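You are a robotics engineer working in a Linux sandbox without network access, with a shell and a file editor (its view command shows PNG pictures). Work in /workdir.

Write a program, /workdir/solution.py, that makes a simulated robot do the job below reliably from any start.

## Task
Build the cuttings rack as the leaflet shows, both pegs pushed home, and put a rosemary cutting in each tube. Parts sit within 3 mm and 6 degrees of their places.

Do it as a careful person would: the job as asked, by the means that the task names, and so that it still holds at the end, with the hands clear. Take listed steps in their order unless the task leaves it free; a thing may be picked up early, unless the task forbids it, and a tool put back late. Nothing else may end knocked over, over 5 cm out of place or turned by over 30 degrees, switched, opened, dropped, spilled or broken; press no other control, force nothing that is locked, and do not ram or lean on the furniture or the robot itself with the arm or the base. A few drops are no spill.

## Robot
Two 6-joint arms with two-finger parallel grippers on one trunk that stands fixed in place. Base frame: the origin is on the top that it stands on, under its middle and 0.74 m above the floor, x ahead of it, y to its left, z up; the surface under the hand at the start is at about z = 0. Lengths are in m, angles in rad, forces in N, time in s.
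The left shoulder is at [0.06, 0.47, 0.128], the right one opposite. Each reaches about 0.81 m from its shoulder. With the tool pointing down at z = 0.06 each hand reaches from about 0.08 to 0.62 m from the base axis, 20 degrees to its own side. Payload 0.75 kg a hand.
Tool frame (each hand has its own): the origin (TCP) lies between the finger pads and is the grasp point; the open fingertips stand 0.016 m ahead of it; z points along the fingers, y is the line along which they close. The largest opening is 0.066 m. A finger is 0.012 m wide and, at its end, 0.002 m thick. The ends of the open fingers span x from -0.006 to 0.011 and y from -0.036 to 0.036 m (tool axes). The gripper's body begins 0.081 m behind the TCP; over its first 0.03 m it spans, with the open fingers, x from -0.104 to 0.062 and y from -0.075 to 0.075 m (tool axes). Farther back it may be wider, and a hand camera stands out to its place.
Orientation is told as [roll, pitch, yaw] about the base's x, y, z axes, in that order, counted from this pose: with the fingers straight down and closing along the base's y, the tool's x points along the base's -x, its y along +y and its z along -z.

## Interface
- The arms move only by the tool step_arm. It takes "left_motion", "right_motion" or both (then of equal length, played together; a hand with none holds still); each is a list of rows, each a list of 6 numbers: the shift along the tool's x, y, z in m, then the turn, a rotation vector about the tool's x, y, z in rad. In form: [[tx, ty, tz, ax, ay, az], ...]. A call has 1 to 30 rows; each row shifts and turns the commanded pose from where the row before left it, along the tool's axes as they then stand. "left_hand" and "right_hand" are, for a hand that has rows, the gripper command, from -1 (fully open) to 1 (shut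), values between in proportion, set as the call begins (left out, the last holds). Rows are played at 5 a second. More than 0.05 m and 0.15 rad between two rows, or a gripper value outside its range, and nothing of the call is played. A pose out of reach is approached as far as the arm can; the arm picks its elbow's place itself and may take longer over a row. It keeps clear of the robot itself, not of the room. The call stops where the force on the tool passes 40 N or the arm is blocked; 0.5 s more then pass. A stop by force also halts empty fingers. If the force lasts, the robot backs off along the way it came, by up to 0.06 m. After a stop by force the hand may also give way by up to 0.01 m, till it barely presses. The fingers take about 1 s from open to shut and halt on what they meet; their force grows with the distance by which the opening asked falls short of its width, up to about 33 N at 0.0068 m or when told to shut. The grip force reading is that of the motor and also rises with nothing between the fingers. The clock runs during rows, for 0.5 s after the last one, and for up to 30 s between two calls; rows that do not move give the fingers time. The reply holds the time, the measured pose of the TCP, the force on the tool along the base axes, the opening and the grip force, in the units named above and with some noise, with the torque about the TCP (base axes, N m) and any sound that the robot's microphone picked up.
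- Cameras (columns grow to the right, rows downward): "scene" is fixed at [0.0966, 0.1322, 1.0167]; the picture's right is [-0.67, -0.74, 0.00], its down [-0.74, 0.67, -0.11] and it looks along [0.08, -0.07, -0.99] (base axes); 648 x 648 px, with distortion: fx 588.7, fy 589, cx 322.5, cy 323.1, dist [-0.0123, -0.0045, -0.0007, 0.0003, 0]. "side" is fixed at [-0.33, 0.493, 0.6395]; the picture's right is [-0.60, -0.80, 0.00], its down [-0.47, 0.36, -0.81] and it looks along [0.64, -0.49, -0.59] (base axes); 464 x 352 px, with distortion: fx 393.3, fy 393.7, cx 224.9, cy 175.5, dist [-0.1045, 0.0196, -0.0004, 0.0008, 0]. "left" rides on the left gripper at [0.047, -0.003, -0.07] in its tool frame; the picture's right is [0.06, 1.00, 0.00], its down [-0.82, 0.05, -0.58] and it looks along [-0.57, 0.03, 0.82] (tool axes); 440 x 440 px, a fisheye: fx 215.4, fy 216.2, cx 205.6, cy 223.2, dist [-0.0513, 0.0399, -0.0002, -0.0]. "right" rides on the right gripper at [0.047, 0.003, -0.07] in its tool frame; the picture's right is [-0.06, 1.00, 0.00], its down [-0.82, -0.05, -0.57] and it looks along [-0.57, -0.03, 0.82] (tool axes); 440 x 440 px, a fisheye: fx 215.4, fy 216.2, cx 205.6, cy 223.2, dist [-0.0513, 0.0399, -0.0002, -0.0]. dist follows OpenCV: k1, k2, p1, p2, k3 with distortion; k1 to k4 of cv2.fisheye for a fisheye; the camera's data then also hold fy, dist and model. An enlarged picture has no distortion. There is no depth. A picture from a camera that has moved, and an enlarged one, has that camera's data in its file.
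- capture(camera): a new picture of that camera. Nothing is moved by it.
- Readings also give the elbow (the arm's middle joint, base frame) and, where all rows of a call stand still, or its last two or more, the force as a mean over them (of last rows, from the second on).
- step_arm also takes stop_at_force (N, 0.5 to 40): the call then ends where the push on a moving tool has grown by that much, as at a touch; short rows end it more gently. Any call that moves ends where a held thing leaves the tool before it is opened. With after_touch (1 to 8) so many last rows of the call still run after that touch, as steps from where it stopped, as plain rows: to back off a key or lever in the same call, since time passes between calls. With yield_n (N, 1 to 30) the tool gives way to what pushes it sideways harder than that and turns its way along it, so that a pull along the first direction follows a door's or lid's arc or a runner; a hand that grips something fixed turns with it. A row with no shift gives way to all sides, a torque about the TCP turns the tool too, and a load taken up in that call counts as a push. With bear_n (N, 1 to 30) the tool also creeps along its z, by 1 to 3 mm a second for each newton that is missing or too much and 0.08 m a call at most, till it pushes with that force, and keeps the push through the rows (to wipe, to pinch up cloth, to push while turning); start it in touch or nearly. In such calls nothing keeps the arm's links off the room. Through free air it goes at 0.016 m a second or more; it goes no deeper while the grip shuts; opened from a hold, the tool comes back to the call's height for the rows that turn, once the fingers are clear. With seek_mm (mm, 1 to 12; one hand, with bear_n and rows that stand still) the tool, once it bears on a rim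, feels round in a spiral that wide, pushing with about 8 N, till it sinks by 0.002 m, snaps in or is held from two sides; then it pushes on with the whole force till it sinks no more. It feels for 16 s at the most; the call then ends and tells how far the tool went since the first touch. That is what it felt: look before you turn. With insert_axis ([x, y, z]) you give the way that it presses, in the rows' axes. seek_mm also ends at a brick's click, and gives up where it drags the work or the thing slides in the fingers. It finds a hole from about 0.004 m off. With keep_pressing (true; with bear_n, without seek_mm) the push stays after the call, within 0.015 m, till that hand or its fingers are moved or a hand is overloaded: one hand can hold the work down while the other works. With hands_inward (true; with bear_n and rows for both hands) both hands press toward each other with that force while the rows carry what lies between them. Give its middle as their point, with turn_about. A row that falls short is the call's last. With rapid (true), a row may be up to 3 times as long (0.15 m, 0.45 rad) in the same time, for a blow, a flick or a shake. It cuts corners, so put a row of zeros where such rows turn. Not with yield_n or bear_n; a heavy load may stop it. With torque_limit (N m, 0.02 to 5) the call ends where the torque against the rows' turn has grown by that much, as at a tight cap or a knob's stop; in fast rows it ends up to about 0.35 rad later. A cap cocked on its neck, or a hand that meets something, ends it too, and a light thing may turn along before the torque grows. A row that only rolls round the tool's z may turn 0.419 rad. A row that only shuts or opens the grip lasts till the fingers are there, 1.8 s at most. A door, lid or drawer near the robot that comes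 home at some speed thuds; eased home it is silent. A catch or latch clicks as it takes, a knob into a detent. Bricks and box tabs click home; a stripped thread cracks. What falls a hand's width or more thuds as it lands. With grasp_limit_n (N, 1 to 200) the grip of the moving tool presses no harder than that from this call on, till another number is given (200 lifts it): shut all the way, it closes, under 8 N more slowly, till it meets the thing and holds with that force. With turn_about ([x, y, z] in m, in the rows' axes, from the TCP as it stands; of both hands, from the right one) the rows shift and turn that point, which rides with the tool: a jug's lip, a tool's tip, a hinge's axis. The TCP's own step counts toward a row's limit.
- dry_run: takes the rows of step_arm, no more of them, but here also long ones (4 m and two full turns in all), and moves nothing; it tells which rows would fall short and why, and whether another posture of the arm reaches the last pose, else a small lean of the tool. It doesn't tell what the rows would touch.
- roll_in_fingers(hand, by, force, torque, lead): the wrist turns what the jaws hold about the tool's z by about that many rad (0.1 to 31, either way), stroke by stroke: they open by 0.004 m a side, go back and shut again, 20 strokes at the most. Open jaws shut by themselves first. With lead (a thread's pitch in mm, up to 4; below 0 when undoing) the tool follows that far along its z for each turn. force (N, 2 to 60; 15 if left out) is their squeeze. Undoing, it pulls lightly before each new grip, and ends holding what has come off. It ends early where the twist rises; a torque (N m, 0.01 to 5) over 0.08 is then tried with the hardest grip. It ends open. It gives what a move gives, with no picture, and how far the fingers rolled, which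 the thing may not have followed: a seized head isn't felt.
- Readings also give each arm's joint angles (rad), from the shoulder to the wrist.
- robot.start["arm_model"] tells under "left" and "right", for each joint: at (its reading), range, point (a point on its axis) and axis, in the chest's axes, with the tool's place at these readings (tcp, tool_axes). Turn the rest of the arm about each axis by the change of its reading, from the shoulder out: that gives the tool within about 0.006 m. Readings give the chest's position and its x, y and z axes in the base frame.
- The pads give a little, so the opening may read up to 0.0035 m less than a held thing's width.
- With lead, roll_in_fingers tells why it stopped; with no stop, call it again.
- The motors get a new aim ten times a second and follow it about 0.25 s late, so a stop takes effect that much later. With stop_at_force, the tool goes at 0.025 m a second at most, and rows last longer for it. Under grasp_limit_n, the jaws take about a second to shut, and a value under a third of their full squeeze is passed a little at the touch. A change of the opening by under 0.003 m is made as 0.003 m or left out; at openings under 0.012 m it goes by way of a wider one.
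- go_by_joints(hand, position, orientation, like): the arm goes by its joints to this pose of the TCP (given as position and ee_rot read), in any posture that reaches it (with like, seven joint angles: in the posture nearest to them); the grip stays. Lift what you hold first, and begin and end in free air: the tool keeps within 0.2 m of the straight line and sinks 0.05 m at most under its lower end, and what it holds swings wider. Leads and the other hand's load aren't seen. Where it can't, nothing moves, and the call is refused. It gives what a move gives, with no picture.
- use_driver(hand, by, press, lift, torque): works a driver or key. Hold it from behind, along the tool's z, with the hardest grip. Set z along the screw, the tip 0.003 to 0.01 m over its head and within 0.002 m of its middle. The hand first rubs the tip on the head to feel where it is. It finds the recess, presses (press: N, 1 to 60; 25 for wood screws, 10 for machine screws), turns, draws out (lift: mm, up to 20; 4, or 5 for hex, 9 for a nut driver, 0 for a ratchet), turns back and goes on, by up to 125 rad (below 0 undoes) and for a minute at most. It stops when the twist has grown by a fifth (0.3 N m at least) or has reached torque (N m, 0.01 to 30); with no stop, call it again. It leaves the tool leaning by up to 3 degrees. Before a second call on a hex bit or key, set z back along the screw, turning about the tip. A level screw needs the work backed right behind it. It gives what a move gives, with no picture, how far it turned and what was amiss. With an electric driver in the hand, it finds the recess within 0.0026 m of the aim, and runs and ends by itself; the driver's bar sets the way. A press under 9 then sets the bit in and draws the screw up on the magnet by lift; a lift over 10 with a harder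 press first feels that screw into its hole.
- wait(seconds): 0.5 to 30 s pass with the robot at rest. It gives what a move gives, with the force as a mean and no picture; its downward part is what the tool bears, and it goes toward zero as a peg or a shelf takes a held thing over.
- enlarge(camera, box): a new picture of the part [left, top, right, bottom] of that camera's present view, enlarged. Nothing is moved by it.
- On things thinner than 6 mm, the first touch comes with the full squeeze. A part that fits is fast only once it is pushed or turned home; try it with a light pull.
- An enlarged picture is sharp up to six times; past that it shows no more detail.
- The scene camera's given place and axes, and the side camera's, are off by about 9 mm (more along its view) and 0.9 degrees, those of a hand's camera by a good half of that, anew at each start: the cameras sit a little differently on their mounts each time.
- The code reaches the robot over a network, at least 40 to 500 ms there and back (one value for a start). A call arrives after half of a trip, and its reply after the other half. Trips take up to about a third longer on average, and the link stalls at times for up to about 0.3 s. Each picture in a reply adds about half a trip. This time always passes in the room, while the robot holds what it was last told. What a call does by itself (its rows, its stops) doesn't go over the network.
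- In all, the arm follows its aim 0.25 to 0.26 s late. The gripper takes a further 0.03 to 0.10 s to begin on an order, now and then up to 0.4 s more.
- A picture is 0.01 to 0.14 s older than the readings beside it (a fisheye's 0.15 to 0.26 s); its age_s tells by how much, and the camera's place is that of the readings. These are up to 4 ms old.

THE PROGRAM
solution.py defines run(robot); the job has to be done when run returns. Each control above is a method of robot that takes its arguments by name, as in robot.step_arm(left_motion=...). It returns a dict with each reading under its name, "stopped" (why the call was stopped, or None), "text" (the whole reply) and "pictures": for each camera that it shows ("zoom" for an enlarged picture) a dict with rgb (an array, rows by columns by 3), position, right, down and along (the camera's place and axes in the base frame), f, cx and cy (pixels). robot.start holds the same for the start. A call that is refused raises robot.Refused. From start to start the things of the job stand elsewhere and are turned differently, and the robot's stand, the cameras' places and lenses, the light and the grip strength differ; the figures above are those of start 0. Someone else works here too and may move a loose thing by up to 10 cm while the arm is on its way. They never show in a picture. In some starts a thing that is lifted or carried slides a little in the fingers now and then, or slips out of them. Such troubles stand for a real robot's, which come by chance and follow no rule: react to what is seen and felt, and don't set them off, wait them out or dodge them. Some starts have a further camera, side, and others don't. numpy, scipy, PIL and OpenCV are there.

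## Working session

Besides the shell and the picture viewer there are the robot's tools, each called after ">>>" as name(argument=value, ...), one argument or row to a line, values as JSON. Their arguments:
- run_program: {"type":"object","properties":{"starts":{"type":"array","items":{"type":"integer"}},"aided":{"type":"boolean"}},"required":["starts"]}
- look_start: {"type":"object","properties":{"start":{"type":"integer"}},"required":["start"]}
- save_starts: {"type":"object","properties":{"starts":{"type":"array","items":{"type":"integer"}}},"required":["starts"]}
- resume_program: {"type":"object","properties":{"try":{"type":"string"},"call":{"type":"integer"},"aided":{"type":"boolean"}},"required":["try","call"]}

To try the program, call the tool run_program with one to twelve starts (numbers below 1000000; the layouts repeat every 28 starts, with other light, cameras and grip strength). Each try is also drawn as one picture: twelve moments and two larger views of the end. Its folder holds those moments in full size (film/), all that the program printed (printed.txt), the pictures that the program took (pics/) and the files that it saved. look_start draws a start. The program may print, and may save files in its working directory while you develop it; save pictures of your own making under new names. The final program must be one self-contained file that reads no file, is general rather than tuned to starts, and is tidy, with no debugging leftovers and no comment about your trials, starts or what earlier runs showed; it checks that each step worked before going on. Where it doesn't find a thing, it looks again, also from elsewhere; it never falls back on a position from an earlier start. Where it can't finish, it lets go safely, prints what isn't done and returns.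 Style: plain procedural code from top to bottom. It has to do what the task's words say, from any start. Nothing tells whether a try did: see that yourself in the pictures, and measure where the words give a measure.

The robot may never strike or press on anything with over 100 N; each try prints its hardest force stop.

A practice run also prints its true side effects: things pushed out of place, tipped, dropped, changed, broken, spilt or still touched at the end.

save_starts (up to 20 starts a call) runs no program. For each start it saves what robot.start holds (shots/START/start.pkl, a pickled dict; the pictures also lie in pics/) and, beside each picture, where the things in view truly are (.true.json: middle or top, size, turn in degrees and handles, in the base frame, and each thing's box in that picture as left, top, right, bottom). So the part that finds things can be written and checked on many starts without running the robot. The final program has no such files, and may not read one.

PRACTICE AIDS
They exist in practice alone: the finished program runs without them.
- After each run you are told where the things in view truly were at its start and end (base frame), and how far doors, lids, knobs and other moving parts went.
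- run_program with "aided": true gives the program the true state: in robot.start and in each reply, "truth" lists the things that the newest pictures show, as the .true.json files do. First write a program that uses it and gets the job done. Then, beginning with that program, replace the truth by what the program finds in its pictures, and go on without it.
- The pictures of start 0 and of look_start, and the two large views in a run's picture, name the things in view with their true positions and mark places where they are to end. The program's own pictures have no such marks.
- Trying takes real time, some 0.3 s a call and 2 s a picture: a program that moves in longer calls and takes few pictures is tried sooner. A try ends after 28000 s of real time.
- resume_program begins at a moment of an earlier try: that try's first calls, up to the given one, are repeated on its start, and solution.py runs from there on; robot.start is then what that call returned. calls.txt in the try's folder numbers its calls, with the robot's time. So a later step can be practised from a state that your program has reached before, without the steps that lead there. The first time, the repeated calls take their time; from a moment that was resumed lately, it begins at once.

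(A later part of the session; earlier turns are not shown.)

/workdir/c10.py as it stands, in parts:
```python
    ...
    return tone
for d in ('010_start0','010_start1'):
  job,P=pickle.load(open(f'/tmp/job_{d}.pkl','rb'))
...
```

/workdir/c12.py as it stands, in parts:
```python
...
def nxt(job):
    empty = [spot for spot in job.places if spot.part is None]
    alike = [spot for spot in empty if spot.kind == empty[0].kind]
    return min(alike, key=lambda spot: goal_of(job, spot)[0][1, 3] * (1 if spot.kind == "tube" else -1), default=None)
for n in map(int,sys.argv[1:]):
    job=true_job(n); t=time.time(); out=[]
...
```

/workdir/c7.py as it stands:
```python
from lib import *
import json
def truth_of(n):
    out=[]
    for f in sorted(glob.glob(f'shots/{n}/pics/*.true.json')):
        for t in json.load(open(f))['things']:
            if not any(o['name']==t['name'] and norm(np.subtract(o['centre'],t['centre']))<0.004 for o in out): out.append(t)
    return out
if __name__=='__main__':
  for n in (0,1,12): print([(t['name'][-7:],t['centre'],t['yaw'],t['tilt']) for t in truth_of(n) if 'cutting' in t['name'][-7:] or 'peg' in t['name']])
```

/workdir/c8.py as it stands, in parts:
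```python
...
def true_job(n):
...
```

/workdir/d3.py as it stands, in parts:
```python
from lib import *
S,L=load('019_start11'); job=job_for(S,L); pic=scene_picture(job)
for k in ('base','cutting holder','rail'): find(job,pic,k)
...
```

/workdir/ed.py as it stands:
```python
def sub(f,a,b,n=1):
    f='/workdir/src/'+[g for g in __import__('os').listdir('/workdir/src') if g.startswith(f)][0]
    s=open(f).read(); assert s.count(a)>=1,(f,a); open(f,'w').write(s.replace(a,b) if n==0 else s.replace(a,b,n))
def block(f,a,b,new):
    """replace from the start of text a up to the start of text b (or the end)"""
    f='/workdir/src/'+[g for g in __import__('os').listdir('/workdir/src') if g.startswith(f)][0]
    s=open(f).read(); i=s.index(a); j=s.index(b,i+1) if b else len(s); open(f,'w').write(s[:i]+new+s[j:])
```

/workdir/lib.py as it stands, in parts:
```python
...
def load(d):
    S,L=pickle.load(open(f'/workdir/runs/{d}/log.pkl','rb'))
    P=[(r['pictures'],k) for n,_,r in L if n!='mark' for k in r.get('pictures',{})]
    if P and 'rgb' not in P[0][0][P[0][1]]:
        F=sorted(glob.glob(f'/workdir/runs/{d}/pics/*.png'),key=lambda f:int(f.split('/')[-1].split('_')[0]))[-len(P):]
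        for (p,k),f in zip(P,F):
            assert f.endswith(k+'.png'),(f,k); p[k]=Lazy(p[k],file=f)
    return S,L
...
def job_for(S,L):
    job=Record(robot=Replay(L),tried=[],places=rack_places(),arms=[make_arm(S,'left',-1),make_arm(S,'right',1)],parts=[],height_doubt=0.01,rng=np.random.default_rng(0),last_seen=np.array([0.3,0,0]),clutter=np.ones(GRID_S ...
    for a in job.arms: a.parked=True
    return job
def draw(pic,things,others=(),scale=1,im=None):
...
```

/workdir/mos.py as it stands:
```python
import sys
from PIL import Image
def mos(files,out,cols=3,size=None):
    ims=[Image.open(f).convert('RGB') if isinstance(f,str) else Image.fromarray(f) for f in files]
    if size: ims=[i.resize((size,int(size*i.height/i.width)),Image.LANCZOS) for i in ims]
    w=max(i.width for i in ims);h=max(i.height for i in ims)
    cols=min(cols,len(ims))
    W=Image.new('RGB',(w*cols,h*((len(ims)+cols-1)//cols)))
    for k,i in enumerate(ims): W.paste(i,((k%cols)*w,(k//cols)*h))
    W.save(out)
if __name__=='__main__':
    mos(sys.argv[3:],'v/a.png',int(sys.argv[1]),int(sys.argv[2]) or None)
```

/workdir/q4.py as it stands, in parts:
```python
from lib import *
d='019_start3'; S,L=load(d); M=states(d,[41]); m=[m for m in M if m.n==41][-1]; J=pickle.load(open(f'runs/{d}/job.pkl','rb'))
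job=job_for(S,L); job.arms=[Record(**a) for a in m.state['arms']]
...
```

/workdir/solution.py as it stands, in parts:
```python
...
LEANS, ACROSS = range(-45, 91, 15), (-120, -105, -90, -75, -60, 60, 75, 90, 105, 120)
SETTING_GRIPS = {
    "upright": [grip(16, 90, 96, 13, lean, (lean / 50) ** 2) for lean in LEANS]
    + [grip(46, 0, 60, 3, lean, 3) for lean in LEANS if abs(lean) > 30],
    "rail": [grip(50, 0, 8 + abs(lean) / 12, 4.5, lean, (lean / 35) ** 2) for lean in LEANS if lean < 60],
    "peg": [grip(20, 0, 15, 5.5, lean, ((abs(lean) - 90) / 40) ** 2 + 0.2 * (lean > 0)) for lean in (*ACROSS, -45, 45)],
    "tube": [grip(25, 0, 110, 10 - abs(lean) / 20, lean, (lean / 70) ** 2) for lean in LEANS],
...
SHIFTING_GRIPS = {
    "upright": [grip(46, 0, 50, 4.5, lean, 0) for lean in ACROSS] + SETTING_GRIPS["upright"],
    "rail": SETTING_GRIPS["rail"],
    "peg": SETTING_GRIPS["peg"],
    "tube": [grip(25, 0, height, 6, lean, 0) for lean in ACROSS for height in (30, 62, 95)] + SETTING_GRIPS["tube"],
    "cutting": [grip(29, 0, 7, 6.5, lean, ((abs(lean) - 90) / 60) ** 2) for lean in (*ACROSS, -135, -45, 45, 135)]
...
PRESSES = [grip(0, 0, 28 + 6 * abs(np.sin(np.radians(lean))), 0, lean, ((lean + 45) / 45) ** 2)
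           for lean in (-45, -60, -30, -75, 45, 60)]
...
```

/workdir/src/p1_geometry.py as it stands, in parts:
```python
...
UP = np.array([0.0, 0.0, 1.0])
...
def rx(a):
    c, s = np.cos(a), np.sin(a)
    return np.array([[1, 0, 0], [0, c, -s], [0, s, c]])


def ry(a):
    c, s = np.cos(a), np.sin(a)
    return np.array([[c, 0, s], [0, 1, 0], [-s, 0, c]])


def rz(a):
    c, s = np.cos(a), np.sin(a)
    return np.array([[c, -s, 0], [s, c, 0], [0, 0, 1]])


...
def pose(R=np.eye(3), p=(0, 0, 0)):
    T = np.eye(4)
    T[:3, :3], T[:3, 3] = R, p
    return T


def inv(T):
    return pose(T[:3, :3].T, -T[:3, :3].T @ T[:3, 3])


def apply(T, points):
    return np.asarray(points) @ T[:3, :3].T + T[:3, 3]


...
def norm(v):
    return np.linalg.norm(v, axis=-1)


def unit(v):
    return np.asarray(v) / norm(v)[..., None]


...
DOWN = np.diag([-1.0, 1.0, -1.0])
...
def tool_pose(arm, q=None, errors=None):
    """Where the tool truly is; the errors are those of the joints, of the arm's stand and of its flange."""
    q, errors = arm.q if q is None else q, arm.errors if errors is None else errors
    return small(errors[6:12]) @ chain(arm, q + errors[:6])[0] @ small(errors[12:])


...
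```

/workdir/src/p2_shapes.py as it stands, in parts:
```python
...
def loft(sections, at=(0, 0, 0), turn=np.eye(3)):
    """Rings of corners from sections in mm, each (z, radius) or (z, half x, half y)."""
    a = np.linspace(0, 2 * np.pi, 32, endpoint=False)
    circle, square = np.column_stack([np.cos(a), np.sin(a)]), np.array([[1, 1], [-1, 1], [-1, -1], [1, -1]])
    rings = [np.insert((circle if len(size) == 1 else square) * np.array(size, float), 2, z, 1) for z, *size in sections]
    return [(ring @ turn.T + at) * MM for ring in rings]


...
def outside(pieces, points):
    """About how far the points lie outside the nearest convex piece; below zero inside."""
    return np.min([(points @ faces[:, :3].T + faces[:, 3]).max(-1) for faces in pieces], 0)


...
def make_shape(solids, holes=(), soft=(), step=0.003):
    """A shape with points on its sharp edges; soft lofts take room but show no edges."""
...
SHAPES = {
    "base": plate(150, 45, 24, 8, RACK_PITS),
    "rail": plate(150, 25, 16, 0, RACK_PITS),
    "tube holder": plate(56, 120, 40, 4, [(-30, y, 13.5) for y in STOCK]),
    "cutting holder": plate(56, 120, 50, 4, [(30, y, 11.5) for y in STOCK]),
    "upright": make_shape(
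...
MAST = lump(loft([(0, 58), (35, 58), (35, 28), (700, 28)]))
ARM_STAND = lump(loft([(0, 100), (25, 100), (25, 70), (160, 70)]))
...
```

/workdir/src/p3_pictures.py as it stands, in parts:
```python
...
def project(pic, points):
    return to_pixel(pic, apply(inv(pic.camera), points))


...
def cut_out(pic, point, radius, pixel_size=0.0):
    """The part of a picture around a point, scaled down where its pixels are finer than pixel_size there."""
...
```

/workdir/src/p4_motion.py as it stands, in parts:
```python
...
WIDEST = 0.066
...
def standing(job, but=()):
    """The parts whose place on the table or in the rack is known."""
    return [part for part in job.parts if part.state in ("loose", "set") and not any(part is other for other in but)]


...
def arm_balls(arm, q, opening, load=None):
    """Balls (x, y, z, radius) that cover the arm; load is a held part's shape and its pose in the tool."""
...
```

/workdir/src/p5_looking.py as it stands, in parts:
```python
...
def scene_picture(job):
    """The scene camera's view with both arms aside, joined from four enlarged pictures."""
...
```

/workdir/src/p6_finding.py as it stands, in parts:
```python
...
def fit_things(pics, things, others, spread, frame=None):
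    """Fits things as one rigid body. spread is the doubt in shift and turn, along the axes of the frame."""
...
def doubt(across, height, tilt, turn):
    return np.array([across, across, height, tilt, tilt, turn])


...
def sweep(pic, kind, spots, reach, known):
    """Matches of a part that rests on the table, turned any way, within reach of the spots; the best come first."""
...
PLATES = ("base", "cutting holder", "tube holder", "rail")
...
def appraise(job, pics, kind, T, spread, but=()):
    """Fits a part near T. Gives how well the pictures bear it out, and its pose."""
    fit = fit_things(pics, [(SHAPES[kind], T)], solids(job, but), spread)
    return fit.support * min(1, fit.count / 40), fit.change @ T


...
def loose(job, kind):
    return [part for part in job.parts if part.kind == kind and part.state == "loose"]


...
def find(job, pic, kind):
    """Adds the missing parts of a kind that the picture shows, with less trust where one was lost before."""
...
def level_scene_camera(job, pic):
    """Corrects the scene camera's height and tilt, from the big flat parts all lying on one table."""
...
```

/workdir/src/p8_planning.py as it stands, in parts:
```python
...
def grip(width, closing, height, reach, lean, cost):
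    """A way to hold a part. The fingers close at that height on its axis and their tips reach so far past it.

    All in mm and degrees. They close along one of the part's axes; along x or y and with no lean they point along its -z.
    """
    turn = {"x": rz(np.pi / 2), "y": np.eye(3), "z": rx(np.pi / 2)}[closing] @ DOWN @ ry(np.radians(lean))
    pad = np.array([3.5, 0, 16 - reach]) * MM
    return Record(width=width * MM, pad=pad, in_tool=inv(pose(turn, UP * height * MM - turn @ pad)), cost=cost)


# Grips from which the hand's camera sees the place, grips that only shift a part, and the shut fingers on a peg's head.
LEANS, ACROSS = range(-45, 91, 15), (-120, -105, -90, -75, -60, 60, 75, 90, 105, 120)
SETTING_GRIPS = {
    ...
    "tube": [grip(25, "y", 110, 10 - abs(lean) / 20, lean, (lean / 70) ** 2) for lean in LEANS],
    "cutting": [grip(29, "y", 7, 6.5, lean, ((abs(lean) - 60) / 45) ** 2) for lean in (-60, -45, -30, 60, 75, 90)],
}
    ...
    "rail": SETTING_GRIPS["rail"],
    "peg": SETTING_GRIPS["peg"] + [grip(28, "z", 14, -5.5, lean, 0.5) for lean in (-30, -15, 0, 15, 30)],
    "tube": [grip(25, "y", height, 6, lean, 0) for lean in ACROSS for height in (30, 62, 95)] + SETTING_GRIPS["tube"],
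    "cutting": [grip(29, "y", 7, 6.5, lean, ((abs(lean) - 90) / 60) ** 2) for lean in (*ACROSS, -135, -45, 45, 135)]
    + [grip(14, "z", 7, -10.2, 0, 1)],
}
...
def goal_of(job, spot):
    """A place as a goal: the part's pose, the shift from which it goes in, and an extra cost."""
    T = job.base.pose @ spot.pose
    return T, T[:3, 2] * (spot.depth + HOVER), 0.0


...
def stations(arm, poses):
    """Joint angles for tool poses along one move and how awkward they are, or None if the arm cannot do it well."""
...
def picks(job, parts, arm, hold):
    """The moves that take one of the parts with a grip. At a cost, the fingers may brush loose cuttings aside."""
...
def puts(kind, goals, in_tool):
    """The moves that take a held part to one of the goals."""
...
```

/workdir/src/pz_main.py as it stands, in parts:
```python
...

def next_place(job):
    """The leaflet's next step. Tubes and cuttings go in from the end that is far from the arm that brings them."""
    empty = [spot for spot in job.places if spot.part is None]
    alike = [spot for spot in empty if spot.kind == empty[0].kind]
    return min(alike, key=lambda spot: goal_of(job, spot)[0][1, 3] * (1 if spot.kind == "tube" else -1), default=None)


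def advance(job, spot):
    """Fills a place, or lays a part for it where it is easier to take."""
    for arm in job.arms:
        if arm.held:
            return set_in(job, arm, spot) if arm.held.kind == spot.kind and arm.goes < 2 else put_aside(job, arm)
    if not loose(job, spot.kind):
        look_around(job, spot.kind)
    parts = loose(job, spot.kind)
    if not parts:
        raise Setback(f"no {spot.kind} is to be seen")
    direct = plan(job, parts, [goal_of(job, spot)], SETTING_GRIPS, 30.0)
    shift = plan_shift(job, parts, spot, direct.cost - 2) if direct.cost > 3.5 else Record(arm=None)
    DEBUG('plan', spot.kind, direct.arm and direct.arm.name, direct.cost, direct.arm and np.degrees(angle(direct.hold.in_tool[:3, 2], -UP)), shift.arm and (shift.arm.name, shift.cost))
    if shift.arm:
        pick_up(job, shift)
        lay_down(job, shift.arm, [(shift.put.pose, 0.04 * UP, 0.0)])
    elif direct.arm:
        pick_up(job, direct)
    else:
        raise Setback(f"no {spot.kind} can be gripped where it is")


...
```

```bash
cd /workdir; python - <<'E'
from ed import *
block('pz','def next_place(','def advance(','''def next_place(job):
    """The leaflet's next step. Like parts go in from right to left, but for the cuttings, which come from the right."""
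    empty = [spot for spot in job.places if spot.part is None]
    alike = [spot for spot in empty if spot.kind == empty[0].kind]
    return min(alike, key=lambda spot: goal_of(job, spot)[0][1, 3] * (-1 if spot.kind == "cutting" else 1), default=None)


''')
s=open('c12.py').read(); a=s.index('def nxt'); b=s.index('for n in map'); open('c12.py','w').write((s[:a]+s[b:]).replace('nxt(','next_place('))
E
cat > d6.py <<'E'
from c8 import *
def blockers(job,arm,postures,opening,but):
    balls = np.vstack([arm_balls(arm, q, WIDEST if q is postures[-1] else opening) for q in postures]); n=len(balls)//len(postures); body=balls[:,3]>0.01
    out=[]
    need=np.where(body,0.004,0.001)
    for nm,sh,T in [(p.kind,p.shape,p.pose) for p in standing(job,but)]+[('mast',MAST,np.eye(4))]+[('stand',ARM_STAND,pose(p=a.shoulder*[1,1,0])) for a in job.arms]+[('table',None,None)]:
        g=(outside(sh.solids,apply(inv(T),balls[:,:3])) if sh else balls[:,2])-balls[:,3]-need; i=g.argmin()
        loc=apply(inv(tool_pose(arm,postures[i//n])),balls[i,:3])*1000
        out.append((round(g[i]*1000,1),nm,'p%d'%(i//n),loc.round().astype(int).tolist()))
    return sorted(out)[:2]
def why(job,part,grips,top=6):
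    R=[]
    for k,h in enumerate(grips):
        for arm in job.arms:
            for poses,T,extra,but in picks(job,[part],arm,h):
                if len(but)==1 and (f:=stations(arm,poses)):
                    b=blockers(job,arm,f[1],h.width+0.006,but); R.append((b[0][0],k,'w%.0f'%(h.width*1000),arm.name,poses[0][:3,2].round(2).tolist(),round(f[0],1),b))
    for r in sorted(R,key=lambda r:-r[0])[:top]: print('  ',*r[1:])
def built(n,upto):
    job=true_job(n)
    for s in job.places[:upto]:
        p=loose(job,s.kind)[0]; p.pose=job.base.pose@s.pose; p.state='set'; s.part=p
    return job
if __name__=='__main__':
  for n,xy in ((1,(0.31,-0.27)),(5,(0.08,0)),(10,(0.37,-0.33)),(12,(0.29,-0.08))):
    job=built(n,9); p=min(loose(job,'cutting'),key=lambda p:norm(p.pose[:2,3]-xy)); job.parts=[q for q in job.parts if q.kind!='cutting' or q is p]
    print(n,p.pose[:3,3],p.pose[:3,2]); why(job,p,SHIFTING_GRIPS['cutting']+SETTING_GRIPS['cutting'],4)
E
python d6.py
```

```text
1 [ 0.317 -0.266  0.015] [-0.982 -0.191  0.   ]
   14 w14 right [-0.0, 0.0, -1.0] 0.0 [(np.float64(-1.4), 'cutting holder', 'p0', [-9, -22, -5]), (np.float64(-1.2), 'tank', 'p0', [50, 0, -80])]
   4 w29 right [0.41, 0.52, -0.75] 2.5 [(np.float64(-5.0), 'cutting holder', 'p0', [-2, -19, 16]), (np.float64(-3.7), 'table', 'p0', [-3, 19, 16])]
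   5 w29 right [0.41, 0.52, -0.75] 2.4 [(np.float64(-5.0), 'cutting holder', 'p0', [9, 19, 16]), (np.float64(-3.7), 'table', 'p0', [9, -19, 16])]
   15 w29 right [0.41, 0.52, -0.75] 2.5 [(np.float64(-5.0), 'cutting holder', 'p0', [-2, -19, 16]), (np.float64(-3.7), 'table', 'p0', [-3, 19, 16])]
5 [ 0.078 -0.002  0.015] [0.545 0.839 0.   ]
   4 w29 left [-0.08, -0.54, -0.84] 1.3 [(np.float64(-2.1), 'mast', 'p0', [14, 35, -16]), (np.float64(-1.5), 'rail', 'p0', [-8, -63, -89])]
   15 w29 left [-0.08, -0.54, -0.84] 1.3 [(np.float64(-2.1), 'mast', 'p0', [14, 35, -16]), (np.float64(-1.5), 'rail', 'p0', [-8, -63, -89])]
   11 w29 left [-0.09, -0.79, -0.61] 2.2 [(np.float64(-3.9), 'table', 'p0', [-2, 20, 16]), (np.float64(1.9), 'mast', 'p0', [12, 27, 0])]
   16 w29 left [-0.09, -0.79, -0.61] 2.2 [(np.float64(-3.9), 'table', 'p0', [-2, 20, 16]), (np.float64(1.9), 'mast', 'p0', [12, 27, 0])]
10 [ 0.375 -0.33   0.015] [-0.974 -0.225  0.   ]
   14 w14 right [0.06, -0.25, -0.97] 0.0 [(np.float64(-0.7), 'cutting holder', 'p0', [-12, -27, -16]), (np.float64(9.9), 'tank', 'p0', [50, 0, -80])]
   14 w14 right [-0.0, 0.0, -1.0] 0.1 [(np.float64(-2.3), 'tank', 'p0', [50, 0, -80]), (np.float64(7.1), 'cutting holder', 'p0', [-13, -27, -16])]
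   11 w29 right [0.61, 0.5, -0.61] 2.1 [(np.float64(-3.9), 'table', 'p0', [-3, 20, 16]), (np.float64(0.5), 'tank', 'p0', [50, 0, -80])]
   12 w29 right [0.61, 0.5, -0.61] 2.1 [(np.float64(-3.9), 'table', 'p0', [10, -20, 16]), (np.float64(1.2), 'tank', 'p0', [-22, -41, -37])]
12 [ 0.286 -0.075  0.051] [0. 0. 1.]
   3 w29 right [0.0, 0.97, -0.26] 1.8 [(np.float64(-1.0), 'cutting holder', 'p0', [9, 19, 16]), (np.float64(3.3), 'tank', 'p1', [8, -63, -89])]
   4 w29 right [0.75, 0.43, -0.5] 0.9 [(np.float64(-1.9), 'cutting holder', 'p0', [9, 19, 16]), (np.float64(39.0), 'table', 'p0', [50, 0, -80])]
   4 w29 right [0.61, 0.61, -0.5] 2.2 [(np.float64(-1.9), 'cutting holder', 'p0', [9, 20, 16]), (np.float64(39.0), 'table', 'p0', [50, 0, -80])]
   4 w29 right [0.22, 0.84, -0.5] 2.3 [(np.float64(-1.9), 'cutting holder', 'p0', [10, 19, 16]), (np.float64(32.2), 'tank', 'p1', [-8, -63, -89])]
```

```bash
cd /workdir; python - <<'E'
from ed import *
sub('p8','''    turn = {"x": rz(np.pi / 2), "y": np.eye(3), "z": rx(np.pi / 2)}[closing] @ DOWN @ ry(np.radians(lean))
''','''    turn = {"x": rz(np.pi / 2), "y": np.eye(3), "z": rx(np.pi / 2), "-z": rx(-np.pi / 2)}[closing] @ DOWN @ ry(np.radians(lean))
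''')
sub('p8','[grip(28, "z", 14, -5.5, lean, 0.5) for lean in (-30, -15, 0, 15, 30)]','[grip(28, axis, 14, -5.5, lean, 0.5) for axis in ENDS for lean in range(-30, 31, 15)]')
sub('p8','[grip(14, "z", 7, -10.2, 0, 1)]','[grip(14, axis, 7, -10.2, 0, 1) for axis in ENDS]')
sub('p8','LEANS, ACROSS = range(-45, 91, 15), (-120, -105, -90, -75, -60, 60, 75, 90, 105, 120)','LEANS, ACROSS, ENDS = range(-45, 91, 15), (-120, -105, -90, -75, -60, 60, 75, 90, 105, 120), ("z", "-z")')
sub('p8','[grip(29, "y", 7, 6.5, lean, ((abs(lean) - 60) / 45) ** 2) for lean in (-60, -45, -30, 60, 75, 90)]','[grip(29, "y", 9.3, 5, lean, ((abs(lean) - 60) / 45) ** 2) for lean in (-45, -30, 60, 75, 90)]')
sub('p8','[grip(29, "y", 7, 6.5, lean, ((abs(lean) - 90) / 60) ** 2) for lean in (*ACROSS, -135, -45, 45, 135)]','[grip(29, "y", 8, 4.5, lean, ((abs(lean) - 90) / 60) ** 2) for lean in (*ACROSS, -135, -45, 45, 135)]')
E
python c12.py $(seq 0 2 27) > v/o1.txt & python c12.py $(seq 1 2 27) > v/o2.txt; wait; sort -n v/o1.txt v/o2.txt | sed 's/ [0-9]*s\]/]/g; s/ c[LR][0-9]*:[01]\.[0-9]//g; s/press 0\.[0-9]..//g'
```

```text
0 uL45:3.4 [4.8->L90w28:1.1] [30.0->R90w14:1.2] [30.0->R90w14:1.4] [30.0->R90w14:2.0]   15s
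1 [4.0->L90w28:1.7] [30.0->R90w14:4.3] cL45:2.1 cR90:2.1 C!![[0.31, -0.27]] press 6.4r5  21s
2 uL45:3.5 [9.2->L90w28:2.2] cR60:2.4 [30.0->R105w29:1.2] [30.0->R75w29:1.5]   12s
3 [30.0->L90w28:1.3] cR60:3.1 cR60:3.0   3s
4 pL90:2.6 [30.0->R120w29:2.3]   8s
5 pL90:2.7 cR90:2.5 [5.9->R90w29:1.0] C!![[0.08, 0.0]]   16s
6 [30.0->L90w28:1.3] cR45:2.1   3s
7 [4.3->R90w29:0.9]   6s
8 [4.4->L90w28:1.3] [30.0->R90w29:0.8] [30.0->R105w29:1.7] [30.0->R90w14:2.0]   23s
9 [30.0->L90w28:1.8] cR75:2.0  press 1.2l3 4s
10 pL45:3.6 cR45:2.0 cR75:3.0 [30.0->R90w14:1.3]   9s
11 [6.7->L90w28:1.8] [5.1->R90w29:0.7] [4.0->R90w14:1.5] [30.0->R90w14:2.4]   19s
12 [30.0->L90w28:1.0] cL60:2.2 cR45:2.3   4s
13 [30.0->L90w28:1.3] cR90:2.2 [5.0->R90w14:2.1] [7.6->R90w14:2.6]   14s
14 [30.0->L90w28:0.6] cR60:2.0 cR60:2.1 cR75:2.0   3s
15 P!![[0.25, 0.32], [0.28, -0.14]] [30.0->L90w28:0.8] [4.9->R90w14:1.7]   11s
16 [7.3->L90w28:0.8] cL75:2.4 [5.3->R90w29:0.7] [5.3->R90w14:1.4] [5.3->R90w14:2.9]   14s
17 [30.0->R90w29:0.9] [30.0->R90w14:1.7]   12s
18 [30.0->L90w28:1.6] [4.4->R90w29:0.6] [30.0->L105w29:1.2] [30.0->R90w14:1.6]   22s
19 [30.0->L90w28:1.0] cR60:2.1 cR60:3.1 press 30.0l0  4s
20 pL60:2.6 [18.2->R105w29:1.1] [30.0->R90w14:2.0] [30.0->R90w14:1.8]   21s
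21 cR75:2.2 cR90:2.9 [4.3->R90w14:1.3] cR75:3.0   7s
22 [30.0->L90w28:0.8] [30.0->R120w29:1.1] [30.0->R90w14:2.2]   8s
23 [30.0->L90w28:1.4] cR60:3.0 [6.2->R120w29:1.4] [30.0->R90w14:2.0]   6s
24 [30.0->L90w28:1.0] [9.0->R75w29:1.6] [6.6->R90w29:1.1]   8s
25 [5.3->R105w29:0.5] [5.0->R90w14:1.4] [4.9->R90w14:1.5] [5.8->R90w14:1.6]   17s
26 [30.0->L90w28:1.8] [4.9->R75w29:0.5] cR75:2.6   9s
27 pL60:3.4 cR60:3.2 cR75:3.3  press 2.0r1 2s
```

```bash
cd /workdir; cat > d7.py <<'E'
from d6 import *
def whyput(job,kind,goals,grips,top=5):
    R=[]
    for k,h in enumerate(grips):
        for arm in job.arms:
            for poses,T,extra,but in puts(kind,goals,h.in_tool):
                if (f:=stations(arm,poses)):
                    b=blockers(job,arm,f[1],h.width+0.006*(h.width>0),but); R.append((b[0][0],k,'w%.0f'%(h.width*1000),arm.name,poses[0][:3,2].round(2).tolist(),poses[0][:3,0].round(2).tolist(),round(f[0],1),str(b).replace('np.float64','')))
    for r in sorted(R,key=lambda r:-r[0])[:top]: print('  ',*r[1:])
if __name__=='__main__':
    job=built(15,3); s=next_place(job); T,w,_=goal_of(job,s); print(T[:3,3],T[:3,2])
    whyput(job,'peg',[(T,unit(w)*0.056,0)],SETTING_GRIPS['peg'])
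    for n in (19,1):
        job=built(n,5); near=goal_of(job,job.places[3])[0]@pose(p=0.008*UP); print(n,near[:3,3],near[:3,2]); whyput(job,'peg',[(near,near[:3,2]*0.012,0)],PRESSES,4)
    for n,xy in ((1,(0.31,-0.27)),(5,(0.08,0))):
        job=built(n,9); p=min(loose(job,'cutting'),key=lambda p:norm(p.pose[:2,3]-xy)); job.parts=[q for q in job.parts if q.kind!='cutting' or q is p]
        print(n,p.pose[:3,3],p.pose[:3,2]); why(job,p,SHIFTING_GRIPS['cutting']+SETTING_GRIPS['cutting'],3)
    ims=[]
    for d in ('019_start11','019_start9','019_start8'):
        S,L=load(d); job=job_for(S,L); pic=scene_picture(job); near=cut_out(pic,np.array([0,0,0.08]),0.08); ims.append(cv2.resize(np.clip(near.rgb*2.0,0,255).astype(np.uint8),(500,500),interpolation=cv2.INTER_CUBIC))
    ims.append(cv2.imread('shots/15/pics/000_scene.png')[...,::-1]); ims.append(cv2.imread('shots/5/pics/000_scene.png')[...,::-1])
    mos(ims,'v/a.png',3,560)
E
python d7.py | sed 's/np.float64//g'
```

```text
[ 0.107 -0.037  0.105] [-0.961  0.276  0.   ]
   6 w20 right [0.52, 0.86, -0.0] [-0.86, 0.52, 0.0] 1.2 [((4.6), 'rail', 'p0', [-13, -13, -16]), ((5.3), 'mast', 'p2', [12, 22, 0])]
   3 w20 right [0.52, 0.86, 0.0] [0.86, -0.52, -0.0] 1.1 [((2.2), 'mast', 'p2', [-9, 25, -5]), ((6.8), 'rail', 'p0', [10, 15, 16])]
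   5 w20 right [0.72, 0.69, -0.0] [-0.69, 0.72, 0.0] 0.7 [((0.7), 'mast', 'p2', [13, 27, -11]), ((6.1), 'rail', 'p0', [-3, -15, 16])]
   7 w20 right [0.28, 0.96, -0.0] [-0.96, 0.28, 0.0] 2.4 [((-1.8), 'cutting', 'p3', [0, 0, -130]), ((-0.9), 'rail', 'p0', [-11, -13, -11])]
   4 w20 right [0.72, 0.69, 0.0] [0.69, -0.72, -0.0] 0.6 [((-3.8), 'mast', 'p2', [-12, 30, -16]), ((6.1), 'rail', 'p0', [10, 15, 16])]
19 [ 0.304 -0.053  0.105] [0.996 0.087 0.   ]
   3 w0 left [-0.17, -0.98, 0.0] [-0.98, 0.17, -0.0] 0.7 [((-1.3), 'rail', 'p0', [50, 0, -80]), ((-0.1), 'peg', 'p2', [51, -61, -232])]
   1 w0 left [-0.42, -0.91, 0.0] [-0.91, 0.42, -0.0] 0.4 [((-5.4), 'leaflet', 'p3', [-84, 0, -112]), ((7.0), 'peg', 'p0', [10, 2, 16])]
   5 w0 left [-0.42, -0.91, -0.0] [0.91, -0.42, 0.0] 0.9 [((-5.6), 'rail', 'p0', [-84, 0, -112]), ((-1.6), 'peg', 'p3', [-84, 0, -112])]
   1 w0 right [-0.57, 0.82, -0.0] [-0.82, -0.57, -0.0] 0.2 [((-25.9), 'cutting holder', 'p2', [-8, -63, -89]), ((-19.9), 'leaflet', 'p3', [-84, 0, -112])]
1 [ 0.325 -0.071  0.105] [0.99  0.139 0.   ]
   5 w0 right [-0.62, 0.79, -0.0] [0.79, 0.62, -0.0] 0.7 [((7.0), 'peg', 'p0', [-3, 2, 16]), ((9.5), 'cutting holder', 'p0', [-8, 42, -89])]
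   4 w0 right [-0.8, 0.6, -0.0] [0.6, 0.8, -0.0] 1.4 [((-9.8), 'leaflet', 'p3', [50, 0, -80]), ((7.0), 'peg', 'p0', [-3, 2, 16])]
   3 w0 right [-0.39, 0.92, -0.0] [-0.92, -0.39, -0.0] 0.3 [((-10.9), 'leaflet', 'p2', [-84, 0, -112]), ((-8.6), 'cutting holder', 'p0', [8, -63, -89])]
   3 w0 left [-0.12, -0.99, 0.0] [-0.99, 0.12, -0.0] 0.7 [((-19.2), 'leaflet', 'p3', [-84, 0, -112]), ((-2.9), 'peg', 'p2', [51, -58, -237])]
1 [ 0.317 -0.266  0.015] [-0.982 -0.191  0.   ]
   15 w14 right [-0.0, 0.0, -1.0] 0.1 [((0.7), 'cutting holder', 'p0', [13, 24, -11]), ((17.7), 'tank', 'p0', [-84, 0, -112])]
   14 w14 right [-0.0, 0.0, -1.0] 0.0 [((-1.4), 'cutting holder', 'p0', [-9, -22, -5]), ((-1.2), 'tank', 'p0', [50, 0, -80])]
   4 w29 right [0.41, 0.52, -0.75] 2.5 [((-3.7), 'cutting holder', 'p0', [-3, -20, 16]), ((-2.3), 'tank', 'p0', [50, 0, -80])]
5 [ 0.078 -0.002  0.015] [0.545 0.839 0.   ]
   4 w29 left [-0.08, -0.54, -0.84] 1.2 [((-1.1), 'rail', 'p0', [-8, -63, -89]), ((-0.6), 'mast', 'p0', [14, 34, -16])]
   11 w29 left [-0.09, -0.79, -0.61] 2.1 [((-2.7), 'table', 'p0', [-2, 20, 16]), ((2.8), 'tube', 'p0', [-84, 0, -112])]
   16 w29 left [-0.09, -0.79, -0.61] 2.1 [((-3.0), 'table', 'p0', [-3, 19, 16]), ((2.5), 'tube holder', 'p3', [-84, 0, -112])]
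```

View /workdir/v/a.png

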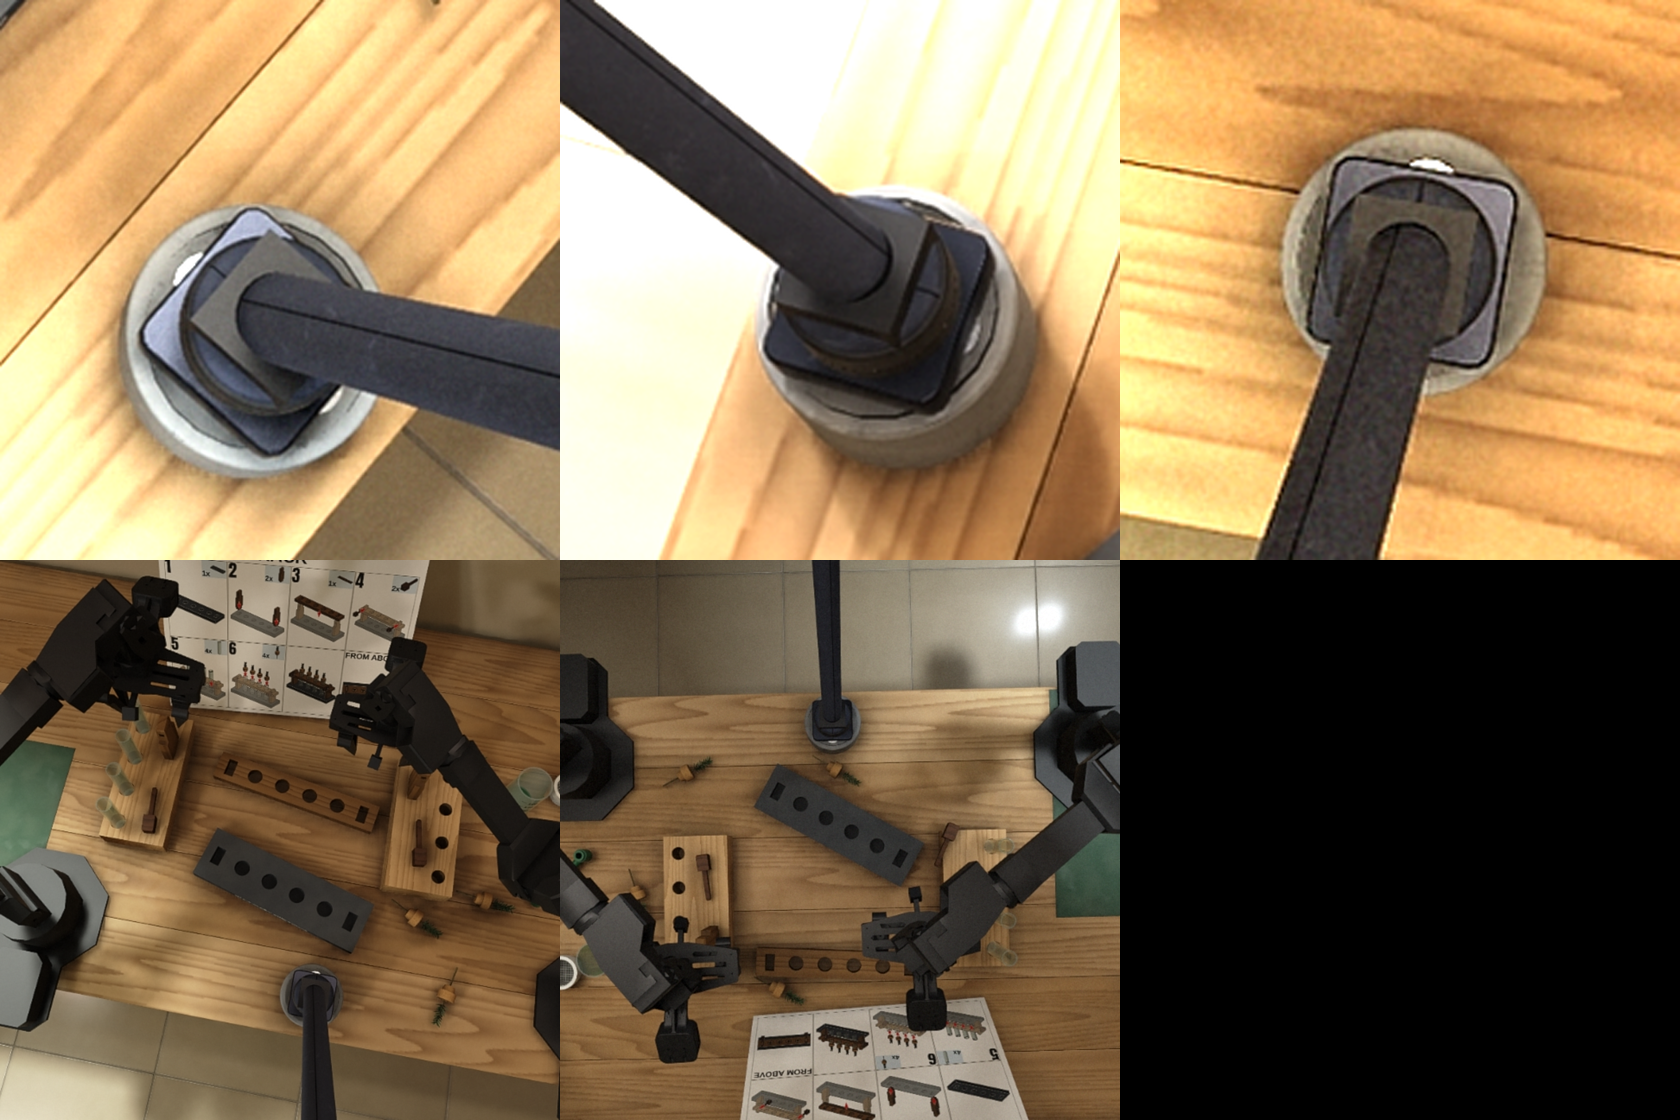

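```bash
cd /workdir; cat > d8.py <<'E'
from lib import *
cases=[]
for d in ('019_start11','019_start9','019_start8','010_start1','016_start7','019_start3'):
    S,L=load(d); job=job_for(S,L); pic=scene_picture(job)
    for k in PLATES: find(job,pic,k)
    level_scene_camera(job,pic); cases.append((job,pic))
def test(r,h,rp):
    sh=make_shape([loft([(0,r),(h,r)]),loft([(95,rp),(200,rp)])],soft=[loft([(h,40),(50,40),(50,30),(90,30)])]); SHAPES['tank']=sh
    F=[appraise(j,[p],'tank',next(sweep(p,'tank',[np.zeros(3)],0.035,[])),doubt(0.003,0.0005,0.001,0.01)) for j,p in cases]
    print(r,h,rp,np.array([f[0] for f in F]),round(np.mean([f[0] for f in F]),3)); return sh,F
for r,h,rp in ((50,40,17.5),(52,40,17.5),(48,40,17.5),(50,35,17.5),(50,45,17.5),(50,40,16),(50,40,19)): test(r,h,rp)
sh,F=test(50,40,17.5); ims=[]
for (j,p),(s,T) in zip(cases,F):
    near=cut_out(p,np.array([0,0,0.06]),0.07); near.rgb=np.clip(near.rgb*1.6,0,255).astype(np.uint8); im=draw(near,[(sh,T)],scale=2.5); print(T[:3,3])
    for z,a in ((50,35),(90,22.5)):
        P=(project(near,apply(T,loft([(z,a,a)])[0]))+0.5)*2.5-0.5; cv2.polylines(im,[P.round().astype(np.int32)],True,(255,255,0),1)
    ims.append(im)
mos(ims,'v/a.png',3,480)
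E
python d8.py
```

```text
50 40 17.5 [0.457 0.377 0.576 0.48  0.417 0.403] 0.452
52 40 17.5 [0.334 0.256 0.377 0.305 0.292 0.29 ] 0.309
48 40 17.5 [0.331 0.31  0.439 0.263 0.314 0.304] 0.327
50 35 17.5 [0.436 0.319 0.643 0.536 0.317 0.339] 0.432
50 45 17.5 [0.482 0.437 0.504 0.446 0.464 0.515] 0.475
50 40 16 [0.491 0.38  0.623 0.476 0.413 0.43 ] 0.469
50 40 19 [0.456 0.387 0.576 0.497 0.41  0.392] 0.453
50 40 17.5 [0.457 0.377 0.576 0.48  0.417 0.403] 0.452
[ 0.007  0.009 -0.   ]
[-0.005 -0.002  0.   ]
[ 0.001  0.005 -0.   ]
[-0.001  0.001 -0.   ]
[-0.015 -0.001  0.   ]
[ 0.015 -0.007  0.   ]
```

View /workdir/v/a.png

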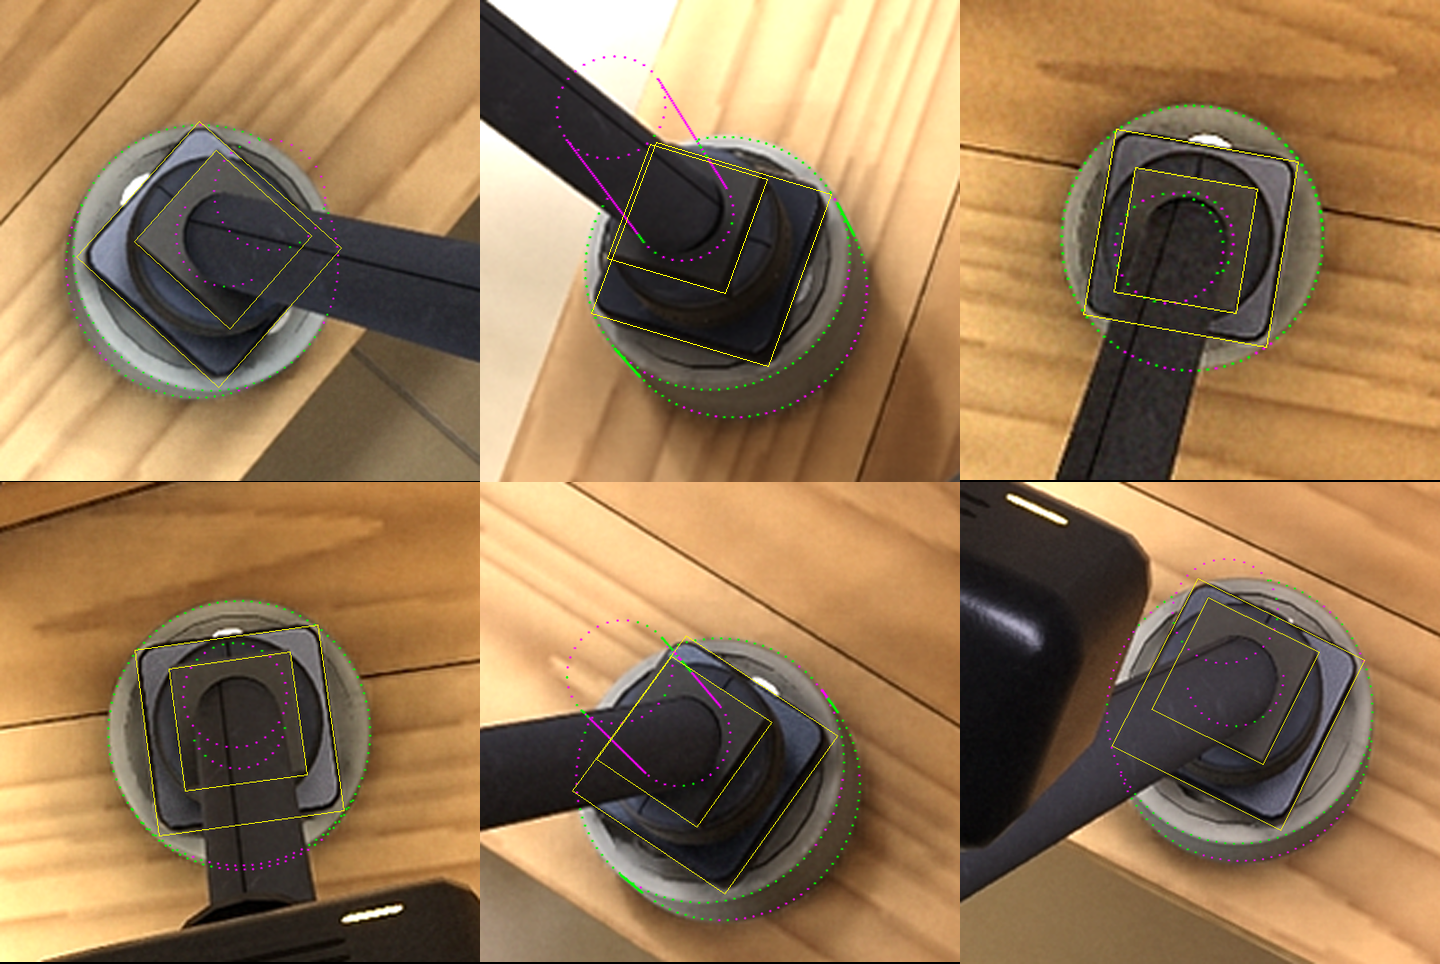

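```bash
cd /workdir; cat > d8.py <<'E'
from lib import *
cases=[]
foot=make_shape([loft([(0,50),(43,50)])],soft=[loft([(43,35,35),(55,35,35)]),loft([(55,31),(75,31)]),loft([(75,22.5,22.5),(90,22.5,22.5)]),loft([(0,15),(700,15)],(0,0,85),ry(-0.4))]); SHAPES['tank']=foot
for d in ('019_start11','019_start9','019_start8','010_start1','016_start7','019_start3'):
    S,L=load(d); job=job_for(S,L); pic=scene_picture(job)
    for k in PLATES: find(job,pic,k)
    level_scene_camera(job,pic); s,T=appraise(job,[pic],'tank',next(sweep(pic,'tank',[np.zeros(3)],0.035,[])),doubt(0.003,0.0005,0.001,0.01)); print(s,T[:3,3]); cases.append((job,pic,T))
for r in (14,15,16):
  pole=make_shape([loft([(30,r),(300,r)])]); pole.points=pole.points[:1]; pole.ways=pole.ways[:1]
  for a in (0.15,0.2,0.25,0.3,0.35,0.4,0.45):
    F=[fit_things([p],[(pole,T@pose(ry(-a),(0,0,0.085)))],[],doubt(0.002,0.001,0.004,0.001)) for j,p,T in cases]; m=np.mean([f.support for f in F])
    if m>0.45: print(r,a,np.array([f.support for f in F]),m,np.mean([f.x for f in F],0))
E
python d8.py
```

```text
0.6341107180066362 [ 0.007  0.01  -0.   ]
0.702023480397881 [-0.004 -0.003  0.   ]
0.6727280629116038 [ 0.     0.005 -0.   ]
0.6747941993987246 [-0.001  0.001 -0.   ]
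0.699913643333763 [-0.015 -0.001 -0.   ]
0.6681544682259349 [ 0.015 -0.008  0.   ]
16 0.3 [0.879 0.884 0.894 0.694 0.784 0.021] 0.6927067282491626 [-0.274 -0.183 -0.043  0.809 -0.984  0.063]
16 0.35 [0.514 0.957 0.747 0.476 0.847 0.394] 0.6557462095627519 [ 1.026  0.337  0.179 -0.167  0.787 -0.015]
```

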